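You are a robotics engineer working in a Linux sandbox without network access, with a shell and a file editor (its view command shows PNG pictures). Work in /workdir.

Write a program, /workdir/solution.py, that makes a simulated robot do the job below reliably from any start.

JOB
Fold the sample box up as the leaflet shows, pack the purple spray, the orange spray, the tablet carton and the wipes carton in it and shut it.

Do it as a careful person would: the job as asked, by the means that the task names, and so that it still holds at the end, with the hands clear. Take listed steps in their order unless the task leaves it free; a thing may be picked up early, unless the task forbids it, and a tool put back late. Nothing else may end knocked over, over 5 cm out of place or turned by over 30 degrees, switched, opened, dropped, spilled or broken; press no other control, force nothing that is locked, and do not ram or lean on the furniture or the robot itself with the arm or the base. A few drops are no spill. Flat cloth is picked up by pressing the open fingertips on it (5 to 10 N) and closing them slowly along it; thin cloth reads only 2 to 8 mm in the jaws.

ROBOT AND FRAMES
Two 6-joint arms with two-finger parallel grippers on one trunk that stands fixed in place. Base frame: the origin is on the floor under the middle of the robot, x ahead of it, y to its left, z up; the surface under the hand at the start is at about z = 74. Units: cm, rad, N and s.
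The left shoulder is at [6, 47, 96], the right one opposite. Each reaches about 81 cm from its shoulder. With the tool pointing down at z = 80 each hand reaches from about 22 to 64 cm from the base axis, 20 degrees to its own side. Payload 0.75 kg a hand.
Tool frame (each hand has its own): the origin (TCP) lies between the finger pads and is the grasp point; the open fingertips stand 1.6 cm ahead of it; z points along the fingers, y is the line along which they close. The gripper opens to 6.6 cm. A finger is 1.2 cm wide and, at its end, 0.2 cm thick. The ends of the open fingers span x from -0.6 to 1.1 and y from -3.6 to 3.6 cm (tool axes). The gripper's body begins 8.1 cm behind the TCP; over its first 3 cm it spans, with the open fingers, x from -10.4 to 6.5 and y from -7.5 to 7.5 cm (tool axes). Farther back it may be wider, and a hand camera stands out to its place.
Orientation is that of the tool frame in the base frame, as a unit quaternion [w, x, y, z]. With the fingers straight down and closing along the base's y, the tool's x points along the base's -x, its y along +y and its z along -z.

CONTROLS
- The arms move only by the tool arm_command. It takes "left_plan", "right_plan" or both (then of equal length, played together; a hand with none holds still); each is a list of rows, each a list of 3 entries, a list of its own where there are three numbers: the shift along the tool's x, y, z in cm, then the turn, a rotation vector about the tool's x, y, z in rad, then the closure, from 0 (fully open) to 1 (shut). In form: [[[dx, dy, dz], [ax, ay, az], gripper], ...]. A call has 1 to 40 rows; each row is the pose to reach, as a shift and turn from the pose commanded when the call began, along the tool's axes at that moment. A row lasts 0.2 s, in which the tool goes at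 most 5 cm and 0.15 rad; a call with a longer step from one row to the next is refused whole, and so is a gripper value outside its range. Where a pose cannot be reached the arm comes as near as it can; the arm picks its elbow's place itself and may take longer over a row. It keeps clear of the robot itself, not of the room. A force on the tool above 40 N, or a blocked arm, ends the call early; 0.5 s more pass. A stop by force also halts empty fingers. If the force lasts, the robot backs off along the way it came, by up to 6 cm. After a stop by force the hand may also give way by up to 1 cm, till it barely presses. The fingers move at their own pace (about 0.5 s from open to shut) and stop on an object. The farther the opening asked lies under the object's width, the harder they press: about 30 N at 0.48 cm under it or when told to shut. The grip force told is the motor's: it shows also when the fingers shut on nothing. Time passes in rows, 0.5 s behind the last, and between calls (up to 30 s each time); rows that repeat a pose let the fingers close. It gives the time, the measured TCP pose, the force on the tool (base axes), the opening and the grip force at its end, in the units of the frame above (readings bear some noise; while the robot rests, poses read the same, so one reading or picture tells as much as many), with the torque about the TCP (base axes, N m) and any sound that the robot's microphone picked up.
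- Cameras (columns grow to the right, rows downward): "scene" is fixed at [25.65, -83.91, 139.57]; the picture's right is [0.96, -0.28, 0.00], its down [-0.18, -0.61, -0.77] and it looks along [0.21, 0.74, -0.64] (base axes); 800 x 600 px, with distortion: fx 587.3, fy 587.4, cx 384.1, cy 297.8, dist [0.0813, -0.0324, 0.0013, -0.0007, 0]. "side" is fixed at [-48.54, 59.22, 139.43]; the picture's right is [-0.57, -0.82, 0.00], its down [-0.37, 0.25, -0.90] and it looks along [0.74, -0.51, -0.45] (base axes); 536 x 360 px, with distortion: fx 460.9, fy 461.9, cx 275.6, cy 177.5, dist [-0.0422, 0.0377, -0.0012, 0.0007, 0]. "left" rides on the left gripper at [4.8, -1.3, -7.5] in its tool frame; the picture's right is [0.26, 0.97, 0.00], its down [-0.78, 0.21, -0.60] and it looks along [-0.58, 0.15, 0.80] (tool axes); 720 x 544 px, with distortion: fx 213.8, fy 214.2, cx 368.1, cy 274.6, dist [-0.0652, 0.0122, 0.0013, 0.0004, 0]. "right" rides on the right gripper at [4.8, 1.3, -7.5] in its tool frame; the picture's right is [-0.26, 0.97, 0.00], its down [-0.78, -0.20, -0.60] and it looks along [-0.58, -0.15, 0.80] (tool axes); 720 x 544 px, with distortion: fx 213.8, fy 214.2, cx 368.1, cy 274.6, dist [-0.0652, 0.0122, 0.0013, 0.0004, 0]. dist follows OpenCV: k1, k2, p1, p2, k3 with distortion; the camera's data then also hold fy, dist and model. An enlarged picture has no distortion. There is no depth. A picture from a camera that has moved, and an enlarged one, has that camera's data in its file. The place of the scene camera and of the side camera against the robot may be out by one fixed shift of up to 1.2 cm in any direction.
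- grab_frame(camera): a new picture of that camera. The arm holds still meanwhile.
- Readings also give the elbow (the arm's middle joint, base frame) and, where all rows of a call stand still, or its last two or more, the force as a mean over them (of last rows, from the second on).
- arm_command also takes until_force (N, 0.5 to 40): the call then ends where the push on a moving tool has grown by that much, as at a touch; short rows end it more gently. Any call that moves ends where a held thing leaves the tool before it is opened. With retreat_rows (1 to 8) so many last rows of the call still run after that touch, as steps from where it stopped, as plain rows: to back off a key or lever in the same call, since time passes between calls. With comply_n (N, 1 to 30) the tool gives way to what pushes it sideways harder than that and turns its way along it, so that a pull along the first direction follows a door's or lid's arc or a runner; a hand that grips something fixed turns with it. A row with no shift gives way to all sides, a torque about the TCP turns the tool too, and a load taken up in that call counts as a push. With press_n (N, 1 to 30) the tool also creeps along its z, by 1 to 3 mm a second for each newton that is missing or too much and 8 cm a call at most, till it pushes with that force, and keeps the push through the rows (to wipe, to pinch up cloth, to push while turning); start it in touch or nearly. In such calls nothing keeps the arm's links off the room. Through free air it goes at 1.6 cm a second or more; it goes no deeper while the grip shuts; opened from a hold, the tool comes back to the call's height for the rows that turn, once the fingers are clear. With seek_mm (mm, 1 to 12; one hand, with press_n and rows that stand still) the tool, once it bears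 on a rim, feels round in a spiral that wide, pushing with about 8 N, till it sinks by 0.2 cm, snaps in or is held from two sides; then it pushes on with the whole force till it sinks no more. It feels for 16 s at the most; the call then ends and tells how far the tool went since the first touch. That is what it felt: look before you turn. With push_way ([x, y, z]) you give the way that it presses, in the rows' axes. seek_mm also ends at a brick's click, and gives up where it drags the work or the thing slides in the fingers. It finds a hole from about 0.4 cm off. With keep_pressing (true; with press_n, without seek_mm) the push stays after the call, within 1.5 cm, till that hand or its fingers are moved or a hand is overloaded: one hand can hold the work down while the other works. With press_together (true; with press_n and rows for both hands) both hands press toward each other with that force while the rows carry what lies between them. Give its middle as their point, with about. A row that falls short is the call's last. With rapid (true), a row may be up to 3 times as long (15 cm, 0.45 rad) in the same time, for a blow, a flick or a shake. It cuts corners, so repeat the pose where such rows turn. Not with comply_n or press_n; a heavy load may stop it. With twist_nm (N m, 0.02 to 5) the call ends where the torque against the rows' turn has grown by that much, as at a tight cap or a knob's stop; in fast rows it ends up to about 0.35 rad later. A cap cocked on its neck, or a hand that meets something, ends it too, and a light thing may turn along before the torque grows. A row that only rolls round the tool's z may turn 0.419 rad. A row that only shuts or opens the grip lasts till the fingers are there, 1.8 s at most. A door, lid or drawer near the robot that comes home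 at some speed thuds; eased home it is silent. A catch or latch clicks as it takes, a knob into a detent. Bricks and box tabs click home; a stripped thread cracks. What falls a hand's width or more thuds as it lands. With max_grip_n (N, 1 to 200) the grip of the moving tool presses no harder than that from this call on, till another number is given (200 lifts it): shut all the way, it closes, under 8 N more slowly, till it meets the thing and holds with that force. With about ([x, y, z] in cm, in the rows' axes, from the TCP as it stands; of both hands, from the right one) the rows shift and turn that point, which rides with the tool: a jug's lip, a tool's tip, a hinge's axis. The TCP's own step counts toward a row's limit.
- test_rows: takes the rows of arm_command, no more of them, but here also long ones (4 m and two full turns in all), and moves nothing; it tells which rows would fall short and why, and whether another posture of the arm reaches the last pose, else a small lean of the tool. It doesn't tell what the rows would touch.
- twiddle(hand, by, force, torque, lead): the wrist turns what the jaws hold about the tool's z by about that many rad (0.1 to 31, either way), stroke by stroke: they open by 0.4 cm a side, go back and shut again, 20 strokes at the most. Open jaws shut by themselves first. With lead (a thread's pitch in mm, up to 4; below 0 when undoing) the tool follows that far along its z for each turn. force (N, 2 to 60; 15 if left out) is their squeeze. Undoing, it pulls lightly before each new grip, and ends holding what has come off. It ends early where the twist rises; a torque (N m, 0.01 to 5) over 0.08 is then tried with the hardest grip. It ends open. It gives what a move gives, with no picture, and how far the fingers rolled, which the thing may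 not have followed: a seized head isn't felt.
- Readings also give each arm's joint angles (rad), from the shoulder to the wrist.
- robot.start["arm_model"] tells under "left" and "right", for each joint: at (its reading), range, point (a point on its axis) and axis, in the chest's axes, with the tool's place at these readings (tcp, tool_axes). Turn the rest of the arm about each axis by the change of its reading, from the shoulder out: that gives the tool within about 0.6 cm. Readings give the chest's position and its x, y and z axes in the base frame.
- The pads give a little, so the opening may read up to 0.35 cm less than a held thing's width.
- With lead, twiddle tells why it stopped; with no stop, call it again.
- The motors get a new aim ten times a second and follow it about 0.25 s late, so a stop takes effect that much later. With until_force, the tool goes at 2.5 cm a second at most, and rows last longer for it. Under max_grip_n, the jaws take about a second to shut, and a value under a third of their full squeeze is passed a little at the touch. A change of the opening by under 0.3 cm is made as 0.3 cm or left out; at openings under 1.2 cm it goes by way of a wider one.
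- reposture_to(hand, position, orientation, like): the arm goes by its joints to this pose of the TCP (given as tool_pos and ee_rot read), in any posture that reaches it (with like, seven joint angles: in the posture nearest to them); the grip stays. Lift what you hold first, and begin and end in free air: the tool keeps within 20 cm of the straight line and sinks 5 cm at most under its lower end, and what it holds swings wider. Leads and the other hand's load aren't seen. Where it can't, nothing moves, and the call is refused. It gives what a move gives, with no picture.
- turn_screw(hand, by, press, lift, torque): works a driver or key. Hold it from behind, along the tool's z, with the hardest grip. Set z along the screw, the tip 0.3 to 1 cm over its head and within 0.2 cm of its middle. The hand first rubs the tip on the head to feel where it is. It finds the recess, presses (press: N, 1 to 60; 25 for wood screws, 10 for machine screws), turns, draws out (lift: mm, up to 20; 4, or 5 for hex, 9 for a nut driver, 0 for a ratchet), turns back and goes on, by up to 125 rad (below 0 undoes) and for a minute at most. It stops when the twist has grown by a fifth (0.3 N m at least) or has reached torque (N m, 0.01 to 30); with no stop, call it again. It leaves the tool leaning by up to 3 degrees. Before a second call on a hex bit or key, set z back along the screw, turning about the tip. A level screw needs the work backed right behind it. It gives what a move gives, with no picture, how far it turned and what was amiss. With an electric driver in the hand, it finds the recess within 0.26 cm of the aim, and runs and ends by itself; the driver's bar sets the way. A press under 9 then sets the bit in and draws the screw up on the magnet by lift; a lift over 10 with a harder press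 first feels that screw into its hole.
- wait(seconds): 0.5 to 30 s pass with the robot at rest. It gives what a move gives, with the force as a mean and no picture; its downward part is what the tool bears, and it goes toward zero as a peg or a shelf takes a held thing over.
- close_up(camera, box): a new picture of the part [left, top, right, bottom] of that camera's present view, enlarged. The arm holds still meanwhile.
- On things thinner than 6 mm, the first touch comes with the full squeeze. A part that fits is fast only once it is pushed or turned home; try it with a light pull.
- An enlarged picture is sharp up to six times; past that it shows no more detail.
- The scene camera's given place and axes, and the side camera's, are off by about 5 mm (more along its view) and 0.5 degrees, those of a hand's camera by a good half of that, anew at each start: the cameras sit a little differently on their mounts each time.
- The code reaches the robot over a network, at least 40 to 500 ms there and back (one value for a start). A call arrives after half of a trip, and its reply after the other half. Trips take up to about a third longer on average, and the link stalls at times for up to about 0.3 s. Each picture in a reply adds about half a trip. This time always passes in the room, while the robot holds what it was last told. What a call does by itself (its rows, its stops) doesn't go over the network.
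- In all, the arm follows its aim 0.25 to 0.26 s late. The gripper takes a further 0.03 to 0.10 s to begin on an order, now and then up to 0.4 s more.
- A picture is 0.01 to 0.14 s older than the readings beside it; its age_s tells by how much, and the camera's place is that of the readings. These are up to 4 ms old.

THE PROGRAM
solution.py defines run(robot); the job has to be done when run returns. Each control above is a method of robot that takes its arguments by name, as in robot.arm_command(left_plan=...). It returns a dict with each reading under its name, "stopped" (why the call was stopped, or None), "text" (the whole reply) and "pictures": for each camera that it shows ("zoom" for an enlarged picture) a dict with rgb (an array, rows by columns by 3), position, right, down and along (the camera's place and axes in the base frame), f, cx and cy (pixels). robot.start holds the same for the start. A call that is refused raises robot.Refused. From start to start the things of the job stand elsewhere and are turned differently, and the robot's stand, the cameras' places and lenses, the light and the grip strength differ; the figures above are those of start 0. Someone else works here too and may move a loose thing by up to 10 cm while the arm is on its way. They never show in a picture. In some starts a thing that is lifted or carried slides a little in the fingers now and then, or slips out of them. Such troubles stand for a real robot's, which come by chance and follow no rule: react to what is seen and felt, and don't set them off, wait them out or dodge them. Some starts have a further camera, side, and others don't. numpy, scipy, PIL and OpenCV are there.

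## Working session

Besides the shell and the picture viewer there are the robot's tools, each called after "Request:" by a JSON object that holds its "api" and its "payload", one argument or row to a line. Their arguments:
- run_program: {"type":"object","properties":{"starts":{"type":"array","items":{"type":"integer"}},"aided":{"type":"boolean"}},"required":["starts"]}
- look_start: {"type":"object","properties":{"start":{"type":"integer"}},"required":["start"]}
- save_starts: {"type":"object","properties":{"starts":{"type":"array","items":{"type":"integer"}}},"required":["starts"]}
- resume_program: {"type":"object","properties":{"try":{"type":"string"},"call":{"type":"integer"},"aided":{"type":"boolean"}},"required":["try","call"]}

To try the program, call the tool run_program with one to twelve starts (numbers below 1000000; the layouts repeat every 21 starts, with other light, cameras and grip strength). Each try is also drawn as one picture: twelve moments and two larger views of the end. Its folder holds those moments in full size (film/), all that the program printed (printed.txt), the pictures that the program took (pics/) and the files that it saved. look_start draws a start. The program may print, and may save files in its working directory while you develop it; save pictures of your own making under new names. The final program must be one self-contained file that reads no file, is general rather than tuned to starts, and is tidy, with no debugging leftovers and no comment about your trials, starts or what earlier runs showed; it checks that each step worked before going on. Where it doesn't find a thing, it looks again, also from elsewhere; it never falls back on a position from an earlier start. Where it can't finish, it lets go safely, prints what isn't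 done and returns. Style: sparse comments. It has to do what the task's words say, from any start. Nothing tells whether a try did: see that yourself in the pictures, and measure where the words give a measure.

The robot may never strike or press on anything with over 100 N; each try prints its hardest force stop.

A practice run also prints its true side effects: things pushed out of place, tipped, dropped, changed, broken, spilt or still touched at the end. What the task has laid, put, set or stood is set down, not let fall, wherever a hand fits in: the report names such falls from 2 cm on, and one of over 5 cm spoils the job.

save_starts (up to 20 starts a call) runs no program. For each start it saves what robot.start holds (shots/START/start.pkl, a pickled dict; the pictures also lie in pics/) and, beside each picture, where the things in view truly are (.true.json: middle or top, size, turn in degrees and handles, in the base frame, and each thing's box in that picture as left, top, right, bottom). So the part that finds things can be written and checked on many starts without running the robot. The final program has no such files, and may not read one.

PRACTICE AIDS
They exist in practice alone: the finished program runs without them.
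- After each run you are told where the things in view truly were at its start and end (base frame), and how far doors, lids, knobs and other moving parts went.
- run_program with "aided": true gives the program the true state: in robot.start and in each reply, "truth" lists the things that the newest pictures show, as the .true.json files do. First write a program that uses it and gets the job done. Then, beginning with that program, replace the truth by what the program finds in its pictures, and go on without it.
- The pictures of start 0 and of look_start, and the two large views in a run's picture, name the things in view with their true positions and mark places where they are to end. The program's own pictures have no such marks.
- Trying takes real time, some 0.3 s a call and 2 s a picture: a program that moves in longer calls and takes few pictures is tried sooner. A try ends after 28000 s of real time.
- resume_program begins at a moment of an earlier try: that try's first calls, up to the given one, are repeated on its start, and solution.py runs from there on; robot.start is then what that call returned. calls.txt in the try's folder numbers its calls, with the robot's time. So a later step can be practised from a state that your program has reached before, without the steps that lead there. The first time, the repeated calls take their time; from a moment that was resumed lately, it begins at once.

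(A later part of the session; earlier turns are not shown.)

```bash
cd /workdir; cat src/c_box.py src/f_plan.py
```

```text
# ---------------------------------------------------------------- the box and the hand as shapes

CARD = 0.3
Panel = namedtuple('Panel', 'parent hinge out outline')


def box_panels():
    """The blank, laid flat: +y is the front, -y the lid; '+' names the side at +x."""
    def whole(half):
        return half + [(-x, y) for x, y in half[::-1]]

    spec = {
        'floor': (None, (0, 0), (0, 0), whole([(9.65, -8.15), (9.65, 8.15)])),
        'front': ('floor', (0, 8.15), (0, 1), whole([(9.7, 8.15), (9.7, 12.95)])),
        'rim': ('front', (0, 12.95), (0, 1), whole([(9.35, 12.95), (9.3, 13.64)])),
        'inner': ('rim', (0, 13.64), (0, 1), whole([(9.3, 13.64), (9.0, 18.2), (6.9, 18.2), (6.8, 18.48),
                                                    (3.8, 18.48), (3.67, 18.2)])),
        'back': ('floor', (0, -8.15), (0, -1), whole([(9.7, -8.15), (9.7, -12.98)])),
        'lid': ('back', (0, -12.98), (0, -1), whole([(9.18, -12.98), (9.18, -28.3)])),
        'flap': ('lid', (0, -28.3), (0, -1), whole([(8.65, -28.3), (7.5, -32.25)])),
    }
    paired = {
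        'side': ('floor', (9.65, 0), (1, 0), [(9.65, -7.83), (14.42, -7.83), (14.42, 7.83), (9.65, 7.83)]),
        'fore ear': ('side', (12, 7.83), (0, 1), [(9.9, 7.83), (14.2, 7.83), (14.2, 11.7), (13.2, 13.72), (9.9, 13.72)]),
        'rear ear': ('side', (12, -7.83), (0, -1),
                     [(9.9, -7.83), (14.2, -7.83), (14.2, -11.45), (13.2, -13.4), (9.9, -13.4)]),
        'wing': ('lid', (9.18, -22), (1, 0), [(9.18, -13.0), (11.5, -15.3), (13.1, -18), (13.1, -26.1), (9.18, -27.6)]),
    }
    for name, (parent, hinge, out, outline) in paired.items():
        for mark, m in (('+', (1, 1)), ('-', (-1, 1))):
            spec[name + mark] = (parent + mark * (parent == 'side'), np.multiply(hinge, m), np.multiply(out, m),
                                 np.multiply(outline, m))
    panels = {}
    for name, (parent, hinge, out, outline) in spec.items():
        outline = np.array(outline, float)
        if cv2.contourArea(outline.astype('f4'), True) < 0:
            outline = outline[::-1]
        panels[name] = Panel(parent, np.array([*hinge, CARD / 2]), np.array([*out, 0.0]),
                             np.column_stack([outline, np.full(len(outline), CARD / 2)]))
    return panels


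def panel_points(panel):
    corners = panel.outline
    points = [np.linspace(a, b, int(np.linalg.norm(b - a) / 0.5) + 1, endpoint=False)
              for a, b in zip(corners, np.roll(corners, -1, 0))]
    low, high = corners.min(0), corners.max(0)
    inside = [(x, y, CARD / 2) for x in np.arange(low[0] + 1, high[0], 1.2) for y in np.arange(low[1] + 1, high[1], 1.2)
              if cv2.pointPolygonTest(corners[:, :2].astype('f4'), (x, y), False) > 0]
    return np.vstack(points + [np.reshape(inside, (-1, 3))])


PANELS = box_panels()
PANEL_POINTS = {name: panel_points(panel) for name, panel in PANELS.items()}
CREASES = [name for name in PANELS if name != 'floor']


@functools.lru_cache(256)
def panel_frames(angles):
    """For each panel (R, t) from the flat blank into the box's frame."""
    frames = {'floor': (np.eye(3), np.zeros(3))}
    for name, angle in zip(CREASES, angles):
        panel = PANELS[name]
        R, t = frames[panel.parent]
        fold = about(np.cross(panel.out, UP), angle)
        frames[name] = (R @ fold, R @ (panel.hinge - fold @ panel.hinge) + t)
    return frames


class Box:
    """Where the box stands and how far each crease is folded (degrees)."""

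    def __init__(self, x, y, yaw, angles=None):
        self.x, self.y, self.yaw = x, y, yaw
        self.angles = dict(angles or dict.fromkeys(CREASES, 0.0))

    @property
    def origin(self):
        return np.array([self.x, self.y, TABLE])

    @property
    def R(self):
        return about(UP, self.yaw)

    def world(self, points):
        return np.asarray(points) @ self.R.T + self.origin

    def local(self, points):
        return (np.asarray(points) - self.origin) @ self.R

    def poses(self, poses):
        R = self.R
        return [Pose(R @ a.p + self.origin, R @ a.R, a.w, R @ a.push) for a in poses]

    def local_pose(self, pose):
        return Pose(self.local(pose.p), self.R.T @ pose.R, pose.w, np.dot(pose.push, self.R))

    def folded(self, change):
        return Box(self.x, self.y, self.yaw, {**self.angles, **change})

    def stepped(self, step):
        """The box moved by step: x, y, yaw and then the folds."""
        angles = {name: self.angles[name] + more for name, more in zip(CREASES, step[3:])}
        return Box(self.x + step[0], self.y + step[1], self.yaw + step[2], {**self.angles, **angles})

    def frames(self):
        return panel_frames(tuple(self.angles[name] for name in CREASES))

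    def at(self, name, flat):
        R, t = self.frames[name]
        return np.asarray(flat) @ R.T + t

    def points(self, names=PANELS):
        return np.vstack([self.at(name, PANEL_POINTS[name]) for name in names])

    def top(self):
        return self.points()[:, 2].max()


def block(xs, ys, zs):
    return np.array(list(itertools.product(xs, ys, zs)), float)


FINGER = np.vstack([block((TIP_X - TIP_HALF, TIP_X + TIP_HALF), (0, TIP_THICK), (TIP_Z,)),
                    block((-2.6, 2.4), (0.55, 2.45), (-3.8,)), block((-2.95, 2.85), (0.7, 2.7), (-5.3,)),
                    block((-2.0, 2.0), (0.9, 2.8), (-7.8,))])
HOUSING = [block((-1.9, 1.9), (-7.6, 7.6), (-7.7, -10.3)), block((-3.4, 3.4), (-7.6, 7.6), (-9.8, -10.3)),
           block((1.8, 6.5), (-2.7, 2.7), (-7.3, -9.9)), block((-4.2, 3.2), (-3.6, 3.6), (-9.0, -23.0)),
           np.vstack([block((-10.2,), (-2.4, 2.4), (-9.8,)), block((-11.4,), (-2.4, 2.4), (-12.2,)),
                      block((-7.4, -4.0), (-2.4, 2.4), (-14.2,)), block((-4.0,), (-2.4, 2.4), (-11.5,))])]
FINGER_FACES = ConvexHull(FINGER).equations
HOUSING_FACES = [ConvexHull(part).equations for part in HOUSING]
HOUSING_POINTS = np.vstack(HOUSING)
HOUSING_CLOUD = np.unique([(a + b) / 2 for part in HOUSING for a in part for b in part], axis=0)


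def finger_corners(w):
    one = FINGER + [0, w / 2, 0]
    return np.vstack([one, one * [1, -1, 1]])


def finger_gap(pose, points):
    """About how far the nearest of the points is from the fingers (below 0: inside)."""
    local = (points - pose.p) @ pose.R
    local[:, 1] = np.abs(local[:, 1]) - pose.w / 2
    return (local @ FINGER_FACES[:, :3].T + FINGER_FACES[:, 3]).max(1).min(initial=99)


def housing_gap(pose, points):
    local = (points - pose.p) @ pose.R
    local = local[(local[:, 2] < -2) & (np.abs(local[:, :2]) < 16).all(1)]
    return min((local @ faces[:, :3].T + faces[:, 3]).max(1).min(initial=99) for faces in HOUSING_FACES)


def hands_gap(a, b):
    """About how far two hands are from each other."""
    gaps = []
    for one, other in ((a, b), (b, a)):
        points = np.vstack([finger_corners(one.w), HOUSING_CLOUD]) @ one.R.T + one.p
        gaps += [housing_gap(other, points), finger_gap(other, points)]
    return min(gaps)


# ---------------------------------------------------------------- choosing and reaching a way to work

Option = namedtuple('Option', 'cost poses folds touches pin args team held', defaults=([], None, None, None, None))
Choice = namedtuple('Choice', 'hand option hold place')
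PLATFORM_X, PLATFORM_TOP = 18.5, 88.5
WORK_X, WORK_Y = 58.0, -44.0
LEANS = (0, 12, -12, 24, -24, 34, -34, 42, -42)
DOWN = frame(-UP, EY)
NOTHING = np.zeros((0, 3))


def other(hand):
    return HANDS[hand == 'left']


def attitudes(leans):
    """(lean, orientation) of a hand that points down, leaning and spun every way."""
    return [(lean, about([cosd(heading), sind(heading), 0], lean) @ about(UP, spin) @ DOWN) for lean in leans
            for heading in range(0, 360 if lean else 1, 45) for spin in range(0, 360, 45)]


def hand_corners(pose):
    return np.vstack([finger_corners(pose.w), HOUSING_POINTS]) @ pose.R.T + pose.p


def shifted(pose, by):
    return pose._replace(p=pose.p + by, push=(0, 0, 0))


def lifted(pose, height, load=NOTHING):
    """The pose raised till no part of the hand is lower than height, nor its load much lower."""
    lowest = min(hand_corners(pose)[:, 2].min(), (load @ pose.R[2]).min(initial=99) + pose.p[2] + 0.9)
    return shifted(pose, UP * max(0.0, height - lowest))


def hand_gap(pose, points):
    return min(housing_gap(pose, points), finger_gap(pose, points))


def standing(point, R, w=0.0):
    """The pose whose fingertips just stand on point."""
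    pose = Pose(point - R @ [TIP_X, 0, TIP_Z], R, w)
    return shifted(pose, UP * (point[2] - (finger_corners(w) @ R[2]).min() - pose.p[2]))


class Planner:
    """Picks the hands, their leans and, if need be, a better place for the box; takes the hands there."""

    def __init__(self, body):
        self.body = body
        self.box = self.home = self.table_edge = None
        self.goods, self.packed, self.things, self.platform = {}, {}, NOTHING, PLATFORM_X
        self.caution, self.failed, self.barred, self.nudge = 0.0, [], [], dict.fromkeys(HANDS, 0.0)

    def clear_height(self):
        return 7.8 if self.body.load else max(self.box.top, 4.0) + 2.5

    def hover(self, pose):
        return lifted(pose, self.clear_height())

    def clears_box(self, option):
        others = [n for n in PANELS if n not in option.touches]
        steps = list(zip(option.poses, option.folds))
        for pose, folds in (steps[0], steps[-1]):
            steps += [(blend(pose, self.hover(pose), f), folds) for f in (0.25, 0.5, 0.75)]
        for pose, folds in steps:
            box = self.box.folded(folds)
            raised = box.points(others)
            if ((HOUSING_POINTS @ pose.R[2]).min() + pose.p[2] < 1.3 or housing_gap(pose, box.points()) < 0.8
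                    or finger_gap(pose, raised[raised[:, 2] > 0.5]) < 0.3):
                return False
        return True

    def in_room(self, points, far=WORK_X):
        """Whether the points stay over the near part of the table or over ground that the blank has covered."""
        X, Y, height = self.home.local(points).T
        x, y = points[:, 0] - 0.4 * height, points[:, 1] + 1.3 * height
        return (((x < far) & (y > WORK_Y)) | ((X - 0.4 * height < 15.5) & (Y + 1.3 * height > -33.5) & (y > WORK_Y - 4))).all()

    def clears_room(self, poses):
        return all(self.in_room(hand_corners(pose)) and hand_gap(pose, self.things) > 0.5 for pose in poses)

    def peak(self, hand, poses):
        """The greatest force that will be read on the way through the poses."""
        arm = self.body.arm[hand]
        q = arm.solve(np.array([a.p for a in poses]), np.array([a.R for a in poses]))
        return arm.reading(q[1:], np.clip(np.diff(q, axis=0) / 0.002, -1, 1), np.array([a.push for a in poses[1:]])).max()

    def strain(self, hand, poses, origins, turns):
        """For each place of the box, how near the arm comes to its stops and to a stop by force (inf: beyond)."""
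        arm = self.body.arm[hand]
        p, push = [np.array([getattr(a, part) for a in poses], float) @ turns.transpose(0, 2, 1) for part in ('p', 'push')]
        q = arm.solve(p + origins[:, None], turns[:, None] @ np.array([a.R for a in poses]))
        slack, steps = arm.slack(q).min(1), np.diff(q, axis=1)
        cost, fit = np.full(len(q), np.inf), (slack > 0.06) & (np.abs(steps) < 2.0).all((1, 2))
        if fit.any():
            q, push, ways = q[fit], push[fit], np.clip(steps[fit] / 0.015, -1, 1)
            lesser = np.minimum(np.abs(push[:, :-1]), np.abs(push[:, 1:])) * np.sign(push[:, 1:])
            peak = np.hstack([arm.reading(q[:, :-1], ways, lesser), arm.reading(q[:, 1:], ways, push[:, 1:]),
                              arm.reading(q[:, [0, -1]], np.array([0, 1, -1, 0, 0.5, 0]), 0)]).max(1)
            cost[fit] = ((np.maximum(0.25 - slack[fit], 0) * 6) ** 2 + (np.maximum(peak + self.caution - 28, 0) / 4) ** 3
                         + np.where(peak < 40, 0, np.inf))
        return cost

    def places(self, shift):
        """Places for the box on ground that it has covered or toward the robot; it can be turned by a raised wall."""
        box, found = self.box, []
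        outline = box.points()
        outline = np.vstack([outline[ConvexHull(outline[:, :2]).vertices], outline[::12]])
        yaws = [yaw for yaw in np.arange(shift[2] - 36, 37, 12) if self.raised_walls() and 5 < abs(yaw - box.yaw) < 42]
        for x, y, yaw in itertools.product(np.arange(shift[0] - 14, 13, 2), np.arange(shift[1] - 12, 13, 3), [box.yaw] + yaws):
            there = Box(box.x + x, box.y + y, yaw, box.angles)
            points = there.world(outline)
            if any(np.linalg.norm(there.origin - a.origin) + abs(yaw - a.yaw) / 4 < 3.5 for a in self.barred):
                continue
            if ((x or y or yaw != box.yaw) and there.x > self.table_edge + 5 and points[:, 0].min() > 12
                    and points[:, 1].max() < max(self.home.y + 20, 12) and self.in_room(points)
                    and (not len(self.things) or cKDTree(self.things[:, :2]).query(points[:, :2])[0].min() > 1.5)):
                found.append(there)
        return found

    def raised_walls(self):
        return [mark for mark in '+-' if self.box.angles['side' + mark] > 66]

    def ranked(self, hand, options, places, toll):
        """(cost for each place of the box, option, its poses from hover to hover) of those in reach, the cheapest first."""
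        origins, turns = np.array([box.origin for box in places]), np.array([box.R for box in places])
        found = []
        for option in options:
            poses = [self.hover(option.poses[0]), *option.poses, self.hover(option.poses[-1])]
            cost = option.cost + toll + self.strain(hand, poses, origins, turns)
            cost += 3 * sum(hand == who and np.trace(R.T @ poses[0].R) > 2.97 for who, R in self.failed)
            if option.pin is not None:
                cost[turns[:, 0] @ option.pin + origins[:, 0] < self.table_edge + 1] = np.inf
            if np.isfinite(cost.min()):
                corners = np.vstack([hand_corners(pose) for pose in poses])
                low = corners[corners[:, 2] < PLATFORM_TOP - TABLE]
                cost[(low @ turns[:, 0].T).min(0, initial=99) + origins[:, 0] < self.platform] = np.inf
            if np.isfinite(cost.min()):
                found.append((cost, option, poses))
        return sorted(found, key=lambda entry: entry[0].min())

    def choose(self, options, hands=HANDS, holds=None, may_shift=True, besides=()):
        """The best way to do one of the options, with the other hand at one of the holds if any are given.

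        It counts for a place of the box if the left hand can also do one of the options besides.
        """
        verdicts = {}
        cost, choice = self.search(options, hands, holds, [self.box], verdicts, besides=besides)
        for shift in itertools.product((0, 1), (0, 1.5), (0, 6)):
            if cost > 2.5 + len(self.packed) and may_shift:
                choice = self.search(options, hands, holds, self.places(shift), verdicts, cost, besides)[1] or choice
            if choice:
                return choice
        raise Trouble('no hand can get there')

    def search(self, options, hands, holds, places, verdicts, best=np.inf, besides=()):
        if not places:
            return best, None
        toll = np.array([0 if box is self.box else 2 + 0.1 * np.linalg.norm(box.origin - self.box.origin)
                         + 0.02 * abs(box.yaw - self.box.yaw) for box in places])
        if besides:
            toll = np.min([toll + 20] + [cost for cost, *_ in self.ranked('left', besides, places, toll)], axis=0)
        pairs = []
        for hand in hands:
            work = self.ranked(hand, options, places, toll)
            rest = self.ranked(other(hand), holds, places, 0) if holds is not None and work else [(0 * toll, None, [])]
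            costs = np.array([b[0] for b in rest]).reshape(-1, len(places))
            pairs += [(least, hand, a, b) for a in work for b, least in zip(rest, (a[0] + costs).min(1)) if least < best]

        def usable(option):
            if id(option) not in verdicts:
                verdicts[id(option)] = option is None or self.clears_box(option)
            return verdicts[id(option)]

        choice, patience = None, 4000
        for least, hand, (cost, option, poses), (more, hold, held) in sorted(pairs, key=lambda pair: pair[0]):
            if least >= best or not patience:
                break
            if hold and hold.team != option.team or not (usable(option) and usable(hold)):
                continue
            patience -= 1
            if hold and any(hands_gap(a, b) < 2.0 for b in held[:2] for a in poses[:option.held][::-1]):
                continue
            cost = cost + more
            for k in np.argsort(cost)[:30]:
                if cost[k] < best and self.clears_room(places[k].poses(poses + held)):
                    best, choice = cost[k], Choice(hand, option, hold, places[k])
        return best, choice

    def go(self, hand, poses, step=2.0, **options):
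        """Move through poses that are given in the box's frame."""
        self.body.move({hand: [a._replace(p=a.p + UP * self.nudge[hand]) for a in self.box.poses(poses)]}, step, **options)

    def route(self, hand, goal):
        """A way to a pose in free air, by the joints and over the box."""
        arm = self.body.arm[hand]
        height = TABLE + (self.clear_height() if self.box else 15.0) - 0.3
        load = self.body.load.get(hand, NOTHING)
        start = lifted(self.body.pose(hand), height, load)
        a, b = arm.solve(start.p, start.R), arm.solve(goal.p, goal.R)
        if min(arm.slack(a), arm.slack(b)) < 0:
            raise Trouble(f'the {hand} arm cannot get over the box')
        steps = np.linspace(0, 1, int(np.abs(b - a).max() / 0.24) + 2)[1:-1]
        return [start] + [lifted(Pose(*arm.place(a + (b - a) * f), start.w + (goal.w - start.w) * f), height, load)
                          for f in steps] + [goal]

    def travel(self, hand, goal):
        arm, self.nudge[hand] = self.body.arm[hand], 0.0
        for tries_left in (2, 1, 0):
            self.body.rezero(hand)
            try:
                return self.body.move({hand: self.route(hand, goal)}, step=3.8, swing=0.125)
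            except Stopped as why:
                if not tries_left or 'passed its limit' not in str(why):
                    raise
                print(why) #DEBUG
                self.draw_in(hand)
            finally:
                arm.trail = []

    def draw_in(self, hand):
        """Raise the arm and bend it, one joint at a time, since their friction adds up in a stretched arm."""
        arm = self.body.arm[hand]
        for change in np.diag([0, -0.22, 0.26, 0, 0, 0])[1:3]:
            self.body.rezero(hand)
            self.body.move({hand: [Pose(*arm.place(arm.q + change * f), arm.want.w) for f in (0.25, 0.5, 0.75, 1)]}, 3.8)

    def park(self, hand):
        """Take the hand aside, with its camera on the work."""
        side = self.body.arm[hand].side
        goal = Pose(np.array([26.0, 36.0 * side, 97.0]), about(EY, -16) @ about(EX, -42 * side) @ DOWN)
        if np.linalg.norm(self.body.pose(hand).p - goal.p) > 3:
            self.travel(hand, goal)

    def make_way(self, hand, goal):
        there = self.body.pose(other(hand))
        if min(hands_gap(a, there) for a in self.route(hand, goal)) < 2.0:
            self.park(other(hand))

    def come_over(self, hand, pose):
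        """Bring the hand over a pose that is given in the box's frame; the other one makes way if need be."""
        goal = self.box.poses([self.hover(pose)])[0]
        self.make_way(hand, goal)
        self.travel(hand, goal)
```

```bash
cd /workdir; cat src/g_moves.py
```

```text
# ---------------------------------------------------------------- the moves that fold card

PIN_FORCE, HOLD_FORCE, MOST_TILT = 22.0, 18.0, 46.0
YIELD, SET, MOST_BENT = 15.0, 0.62, 171.0
FRONT_CHAIN = ['front', 'rim', 'inner']
LOCKED = {'front': 90.0, 'rim': 79.0, 'inner': 100.0}


def rest_of(bent):
    """Where a crease comes to rest after it has been bent that far."""
    return SET * max(bent - YIELD, 0)


class Section:
    """A cut across a chain of parallel creases: s runs outward from the first one, h up from the table."""

    def __init__(self, chain, along, lean, side):
        self.chain, self.along, self.lean, self.side = chain, along, lean, side
        panel = PANELS[chain[0]]
        self.out = panel.out
        self.axis = np.cross(self.out, UP)
        self.foot = panel.hinge * [1, 1, 0] + self.axis * along
        last = PANEL_POINTS[chain[-1]] - self.foot
        self.lengths = np.diff([(PANELS[name].hinge - self.foot) @ self.out for name in chain]
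                               + [(last[np.abs(last @ self.axis) < 0.8] @ self.out).max()])

    def faces(self, angles):
        """Points (panel, face, place along it, s and h) on the outer and the inner face of each panel."""
        a = np.cumsum([angles[name] for name in self.chain])
        ways, normals = np.column_stack([cosd(a), sind(a)]), np.column_stack([-sind(a), cosd(a)])
        spans = ways * self.lengths[:, None]
        middles = (np.cumsum(spans, 0) - spans + [0, CARD / 2])[:, None] + np.linspace(0, 1, 49)[:, None] * spans[:, None]
        return np.stack([middles + normals[:, None] * face for face in (-CARD / 2, CARD / 2)], 1)

    def place(self, tip, tilt, w, force=0.0, finger=-1):
        """The pose with the inner (-1) or the outer (1) fingertip at tip."""
        R = about(self.axis, tilt) @ about(self.out, self.lean) @ frame(-UP, self.out * self.side)
        return tip_pose(self.foot + self.out * tip[0] + UP * tip[1], R, w, finger * self.side, -UP * force)

    @staticmethod
    def reach(points, tip, tilt):
        """How far points are from the inner fingertip along the jaws and up the finger."""
        s, h = (np.reshape(points, (-1, 2)) - tip).T
        return s * cosd(tilt) + h * sind(tilt), h * cosd(tilt) - s * sind(tilt)

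    def width(self, points, tip, tilt):
        """The opening at which the outer finger touches."""
        across, up = self.reach(points, tip, tilt)
        return (across - TIP_THICK - FACE_LEAN * np.maximum(up, 0))[up > -0.05].max(initial=0)


class Stroke(Section):
    """One finger pins the panel beside a crease; the other takes the flap's edge and the hand rolls over the pin."""
    LEVEL = -1.6

    def __init__(self, box, chain, goal, along, lean=0, side=1):
        super().__init__(chain, along, lean, side)
        self.name, self.start = chain[0], box.angles[chain[0]]
        faces = self.faces(box.angles)
        self.flat, self.extra = self.start < 7, 0.0
        self.pin = np.array([max(faces[..., 0].max() + (0.1 if self.flat else 0.8) - OPEN - TIP_THICK, 0.45 - self.lengths[0]), CARD])
        self.course = self.plan_course(max(goal, self.start + 2.0))
        self.bent = self.course[-1][0]

    def plan_course(self, goal):
        """(fold, tilt, opening) such that the edge never has to slide up the finger."""
        depth = self.reach(self.faces({self.name: self.start})[0, 0, -1], self.pin, self.LEVEL)[1][0]
        course, tilt = [], self.LEVEL
        for angle in np.linspace(self.start, goal, int((goal - self.start) / 4) + 2):
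            faces = self.faces({self.name: angle})[0]
            span = faces[0, -1] - self.pin
            left = depth * np.interp(angle - self.start, (0, 50), (1, 0.85))
            sticking = np.degrees(np.arctan2(span[1], span[0]) - np.arcsin(min(left / np.hypot(*span), 1)))
            if sticking > (31 if self.flat else 40 + 9 * (angle > 105)):
                break
            tilt = min(max(tilt, sticking, angle - 85), MOST_TILT)
            across, up = self.reach(faces, self.pin, tilt)
            if course and (across + FACE_LEAN * up)[up > 0].min(initial=9) < 0.5:
                break
            course.append((angle, tilt, self.width(faces, self.pin, tilt)))
        return course

    def pose(self, tilt, w, force=0.0, inward=0.0):
        return self.place(self.pin, tilt, w)._replace(push=-UP * force - self.out * inward)

    def beside(self, gap):
        """The outer fingertip stands on the table that far from the flat flap's edge."""
        return self.place((self.lengths[0] + TIP_THICK + gap, 0), -3.4, OPEN, finger=1)

    def pressed(self, angle, tilt, w, tighter=0.0):
        """The push is least while the hand rolls far over, where the arm's friction adds most to it."""
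        force = np.interp(angle, (70, 110), (PIN_FORCE - 1, 17)) + self.extra
        pose = self.pose(tilt, w, force, np.interp(angle, (20, 90), (3, 1.5)))
        return pose._replace(w=w - tighter)

    def way_out(self, w):
        tilt = self.course[-1][1]
        if self.bent < 100:
            return [self.pose(tilt, min(w + more, OPEN), 12) for more in (0.3, 0.6, 0.9)]
        return [self.pose(tilt, max(w, 4.0), 10), self.pose(min(tilt, 26), OPEN, 6)]

    def option(self, cost, lean, side):
        self.lean, self.side = lean, side
        keys = [(self.start, self.LEVEL, OPEN), self.course[len(self.course) // 2], self.course[-1]]
        return Option(cost, [self.pressed(*key) for key in keys] + self.way_out(self.course[-1][2])[-1:],
                      [{self.name: a} for a in [key[0] for key in keys] + [max(rest_of(self.bent), self.start)]],
                      [self.name, PANELS[self.name].parent], self.foot + self.out * self.pin[0], (self.along, lean, side))


class Prise(Section):
    """The outer finger, leaning back like a ramp, slips under the front flap and lifts it."""
    TILT, DEPTH, RAMP = -40, 1.6, 54

    def __init__(self, along, lean, side):
        super().__init__(FRONT_CHAIN, along, lean, side)
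        self.states = [{'front': a, 'rim': min(a / 2, 12), 'inner': min(a / 2, 12)} for a in np.linspace(7, 58, 13)]
        tips = [np.array([11.2, 0.15]), np.array([9.3, 0.15])]
        for state in self.states:
            steep = max(sum(state.values()), self.RAMP)
            tips.append(self.faces(state)[-1, 0, -1] - self.DEPTH * np.array([cosd(steep), sind(steep)]) + [0.16, -0.13])
        self.poses = [self.place(tip, self.TILT, 5.0, finger=1) for tip in tips]
        self.states = [{}, {}] + self.states

    def option(self, cost, team):
        keys = [0, 1, 8, -1]
        return Option(cost, [self.poses[k] for k in keys], [self.states[k] for k in keys], FRONT_CHAIN, None, self, team=team)


class Roll(Section):
    """The inner finger takes the inner wall over; the outer one follows behind the front wall, at the gap."""
    # front fold, top fold, tilt, depth, gap, push
    KEYS = [(55, 25, -26, 1.6, -9, 6), (86, 34, -22, 1.5, -9, 6), (85, 64, -16, 1.3, 0.6, 12), (84, 95, -10, 1.2, 0.6, 13),
            (86, 122, -4, 1.2, 0.3, 14), (89, 150, 5, 1.2, 0, 8), (91, 180, 5, 1.2, 0, 0)]

    def __init__(self, box, along, lean, side):
        super().__init__(FRONT_CHAIN, along, lean, side)
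        front, top = box.angles['front'], box.angles['rim'] + box.angles['inner']
        keys = [(front, top, -26, 1.5, -9, 0)] + [key for key in self.KEYS if key[0] + key[1] > front + top + 15]
        self.poses, self.states = [], []
        for f in np.linspace(0, len(keys) - 1, 5 * len(keys) - 4):
            front, top, tilt, depth, gap, push = [np.interp(f, range(len(keys)), column) for column in zip(*keys)]
            state = {'front': front, 'rim': min(0.75 * top, 90), 'inner': max(0.25 * top, top - 90)}
            faces, steep = self.faces(state), max(front + top, 112 + tilt)
            tip = faces[-1, 0, -1] - depth * np.array([cosd(steep), sind(steep)]) - [TIP_THICK * (steep > 180), 0]
            pose = self.place(tip, tilt, np.clip(self.width(faces, tip, tilt) + gap, 0.3, OPEN))
            self.poses.append(pose._replace(push=push * (UP * cosd(steep) - self.out * sind(steep))))
            self.states.append(state)
        self.poses.insert(0, shifted(self.poses[0], self.out * 1.2))
        self.states.insert(0, self.states[0])

    def option(self, cost):
        keys = [0, *range(6, len(self.poses), 5)]
        return Option(cost, [self.poses[k] for k in keys], [self.states[k] for k in keys],
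                      FRONT_CHAIN + ['fore ear+', 'fore ear-'], None, self)


def lid_state(total):
    back = np.interp(total, (50, 100), (50, 90)) if total > 50 else total
    return {'back': back, 'lid': total - back}


class Lift:
    """The hand takes a wing, which pivots between the fingertips, and draws the back wall up by it."""

    def __init__(self, box, mark, side, top, tilt):
        self.args, wing, sign = (mark, side, top, tilt), 'wing' + mark, int(mark + '1')
        self.states, self.poses = [], []
        for f in np.linspace(0, 1, 19):
            state = {'back': box.angles['back'] * (1 - f) + top * f, 'lid': box.angles['lid'] * (1 - f) + 3 * f}
            point = box.folded(state).at(wing, [11.3 * sign, -19.8, CARD / 2])
            R = about(-EX, tilt * f - 10 * (1 - f)) @ frame(-UP, EX * side)
            outward = UP * sind(state['back']) - EY * cosd(state['back'])
            self.states.append(state)
            self.poses.append(Pose(point - R @ [TIP_X, 0, TIP_Z], R, 0.0, 2 * outward))

    def option(self, cost):
        keys = [0, 9, 18, 10]
        return Option(cost, [self.poses[k]._replace(w=2.5 * (k in (0, 10))) for k in keys], [self.states[k] for k in keys],
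                      ['wing' + self.args[0]], None, self.args, team=self.args[2])


class Push(Section):
    """Shut fingers take the lid over from behind, then back the box while its flap is tucked in."""
    AJAR = 150

    def __init__(self, box, lean, side, tilt):
        super().__init__(['back', 'lid'], 0, lean, side)
        self.tilt, self.lid = tilt, box.angles['lid']
        self.start = np.clip(box.angles['back'] + self.lid - 9, 13, self.AJAR - 20)
        self.first = shifted(self.pose(self.start), self.out * 3.0)

    def state(self, total):
        lid = max(lid_state(total)['lid'], self.lid)
        return {'back': total - lid, 'lid': lid}

    def pose(self, total, force=0.0):
        tilt = np.interp(total, (50, 110), (self.tilt, -32))
        steep, depth = max(total, 112 + tilt), np.interp(total, (40, 95, 118), (3.8, 3.0, 6.0))
        tip = self.faces(self.state(total))[1, 0, -1] - depth * np.array([cosd(steep), sind(steep)])
        return self.place(tip + [0.2 * sind(steep), 0], tilt, 0.0)._replace(
            push=force * (UP * cosd(total) - self.out * sind(total)))

    def sweep(self, start, end):
        return [self.pose(total, 2) for total in np.linspace(start, end, int((end - start) / 4) + 2)]

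    def behind(self, s, h=4.2, force=0.0):
        return self.place((s, h), -32, 0.0)._replace(push=-self.out * force)

    def option(self, cost):
        keys = np.linspace(self.start, self.AJAR, 4).tolist()
        return Option(cost, [self.first] + [self.pose(a) for a in keys] + [self.behind(0.2)],
                      [{}] + [self.state(a) for a in keys + [self.AJAR]], ['back', 'lid', 'flap'], None, self)


class Tuck(Section):
    """The hand holds the box by its rim, then straddles the lid's edge and steers the flap in behind the front wall."""
    TILT, SPAN, ON_FLAP = -29, 3.5, -30.6

    def __init__(self, box, lean, side, tilt):
        super().__init__(['front'], 0, lean, side)
        self.box, self.tilt, rest = box, tilt, box.angles['flap']
        self.rim = self.place((-0.35, 5.15), tilt, 0.0, HOLD_FORCE, finger=1)
        self.ready = self.place((4.0, 13.0), -40, self.SPAN, finger=1)
        self.catch = [self.pose(Push.AJAR, rest, gap=2.0), self.pose(Push.AJAR, rest), self.pose(Push.AJAR + 2, rest + 4, 2)]
        self.keys = [(Push.AJAR + 2, rest + 4, 2), (155, max(85, rest + 4), 4), (158, 104, 6), (168, 104, 6)]

    def pose(self, total, flap, force=0.0, gap=0.0):
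        there = self.box.folded({**lid_state(total), 'flap': flap})
        _, y, h = there.at('flap', [0, self.ON_FLAP, -gap - TIP_THICK])
        return self.place((y - self.foot[1], h), self.TILT, self.SPAN, finger=1)._replace(push=there.frames['flap'][0][:, 2] * force)

    def on_lid(self, total, force=0.0, gap=0.0):
        _, y, h = self.box.folded(lid_state(total)).at('lid', [0, -25.3, -gap - 0.1])
        return self.place((y - self.foot[1], h), np.interp(total, (168, 171, 180), (self.TILT, -15, 4)), self.SPAN, force)

    def option(self, cost):
        return Option(cost, [self.rim, self.ready, self.catch[0], self.pose(*self.keys[-1]), self.on_lid(180, 10)],
                      [{}] + [lid_state(Push.AJAR)] * 2 + [{**lid_state(total), 'flap': 108} for total in (168, 180)],
                      ['lid', 'flap', 'rim', 'front', 'inner'], None, self)


class Sweep:
    """One finger of the open hand takes an ear round; it begins low, so that the wall stays upright and the ear off the floor."""
    SPAN, GOAL = 5.0, 181.0

    def __init__(self, ear, heading, lean, tilt, side):
        self.ear, self.end = ear, np.array([np.sign(PANELS[ear].hinge[0]), PANELS[ear].out[1], 1])
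        normal, along = self.end * [(cosd(heading), sind(heading), 0), (-sind(heading), cosd(heading), 0)]
        self.R = frame(-UP - along * np.tan(np.radians(lean)) - normal * np.tan(np.radians(tilt)), normal * side)
        self.tip, self.upper = np.split((FINGER[:8] + EY * self.SPAN / 2) * [1, side, 1] @ self.R.T, 2)

    def pose(self, box, angle, gap=0.0):
        there, height = box.folded({self.ear: angle}), np.interp(angle, (25, 110), (1.1, 2.9))
        point, outward = there.at(self.ear, self.end * [9.5 + height, 12.0, 0]), -there.frames[self.ear][0][:, 2]
        p = np.r_[point[:2] - self.tip.mean(0)[:2], height - self.tip[:, 2].min()]
        part = np.minimum((4.7 - p[2] - self.tip[:, 2]) / (self.upper - self.tip)[:, 2], 1)
        shape = p + np.vstack([self.tip, self.tip + (self.upper - self.tip) * part[:, None]])
        return Pose(p + outward * (gap - ((shape - point) @ outward).min()), self.R, self.SPAN)

    def course(self, box, count):
        """The ear's angles and the hand's poses, from just outside the ear on."""
        angles = np.linspace(box.angles[self.ear], self.GOAL, count)
        return angles, [self.pose(box, angle, 0.9 * (k == 0)) for k, angle in enumerate(angles)]

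    def option(self, box, cost):
        angles, poses = self.course(box, 5)
        return Option(cost, poses, [{self.ear: angle} for angle in angles], [self.ear, PANELS[self.ear].parent], None, self)


def floor_holds(spots, folds=({},)):
    """Ways to press on the box's floor with shut fingers."""
    return [Option((lean / 40) ** 2 + 0.2 * rank, [standing(np.array([*spot, CARD]), R)._replace(push=-UP * HOLD_FORCE)]
                   * len(folds), folds, pin=np.array([*spot, 0.0]))
            for rank, spot in enumerate(spots) for lean, R in attitudes((0, 18, 32, 44))]


def wall_grips(marks, tilt, w=5.0, height=2.0):
    """Ways to take a side wall between the fingers."""
    found = []
    for mark, along, lean, side in itertools.product(marks, (0, -3, 3), LEANS, (1, -1)):
        cut = Section(['side' + mark], along, lean, side)
        R = about(cut.axis, tilt) @ about(cut.out, lean) @ frame(-UP, cut.out * side)
        pose = standing(cut.foot - cut.out * height * sind(tilt) + UP * height, R)._replace(w=w)
        found.append(Option((lean / 30) ** 2, [pose, shifted(pose, UP * 3)], [{}], cut.chain, team=mark))
    return found
```

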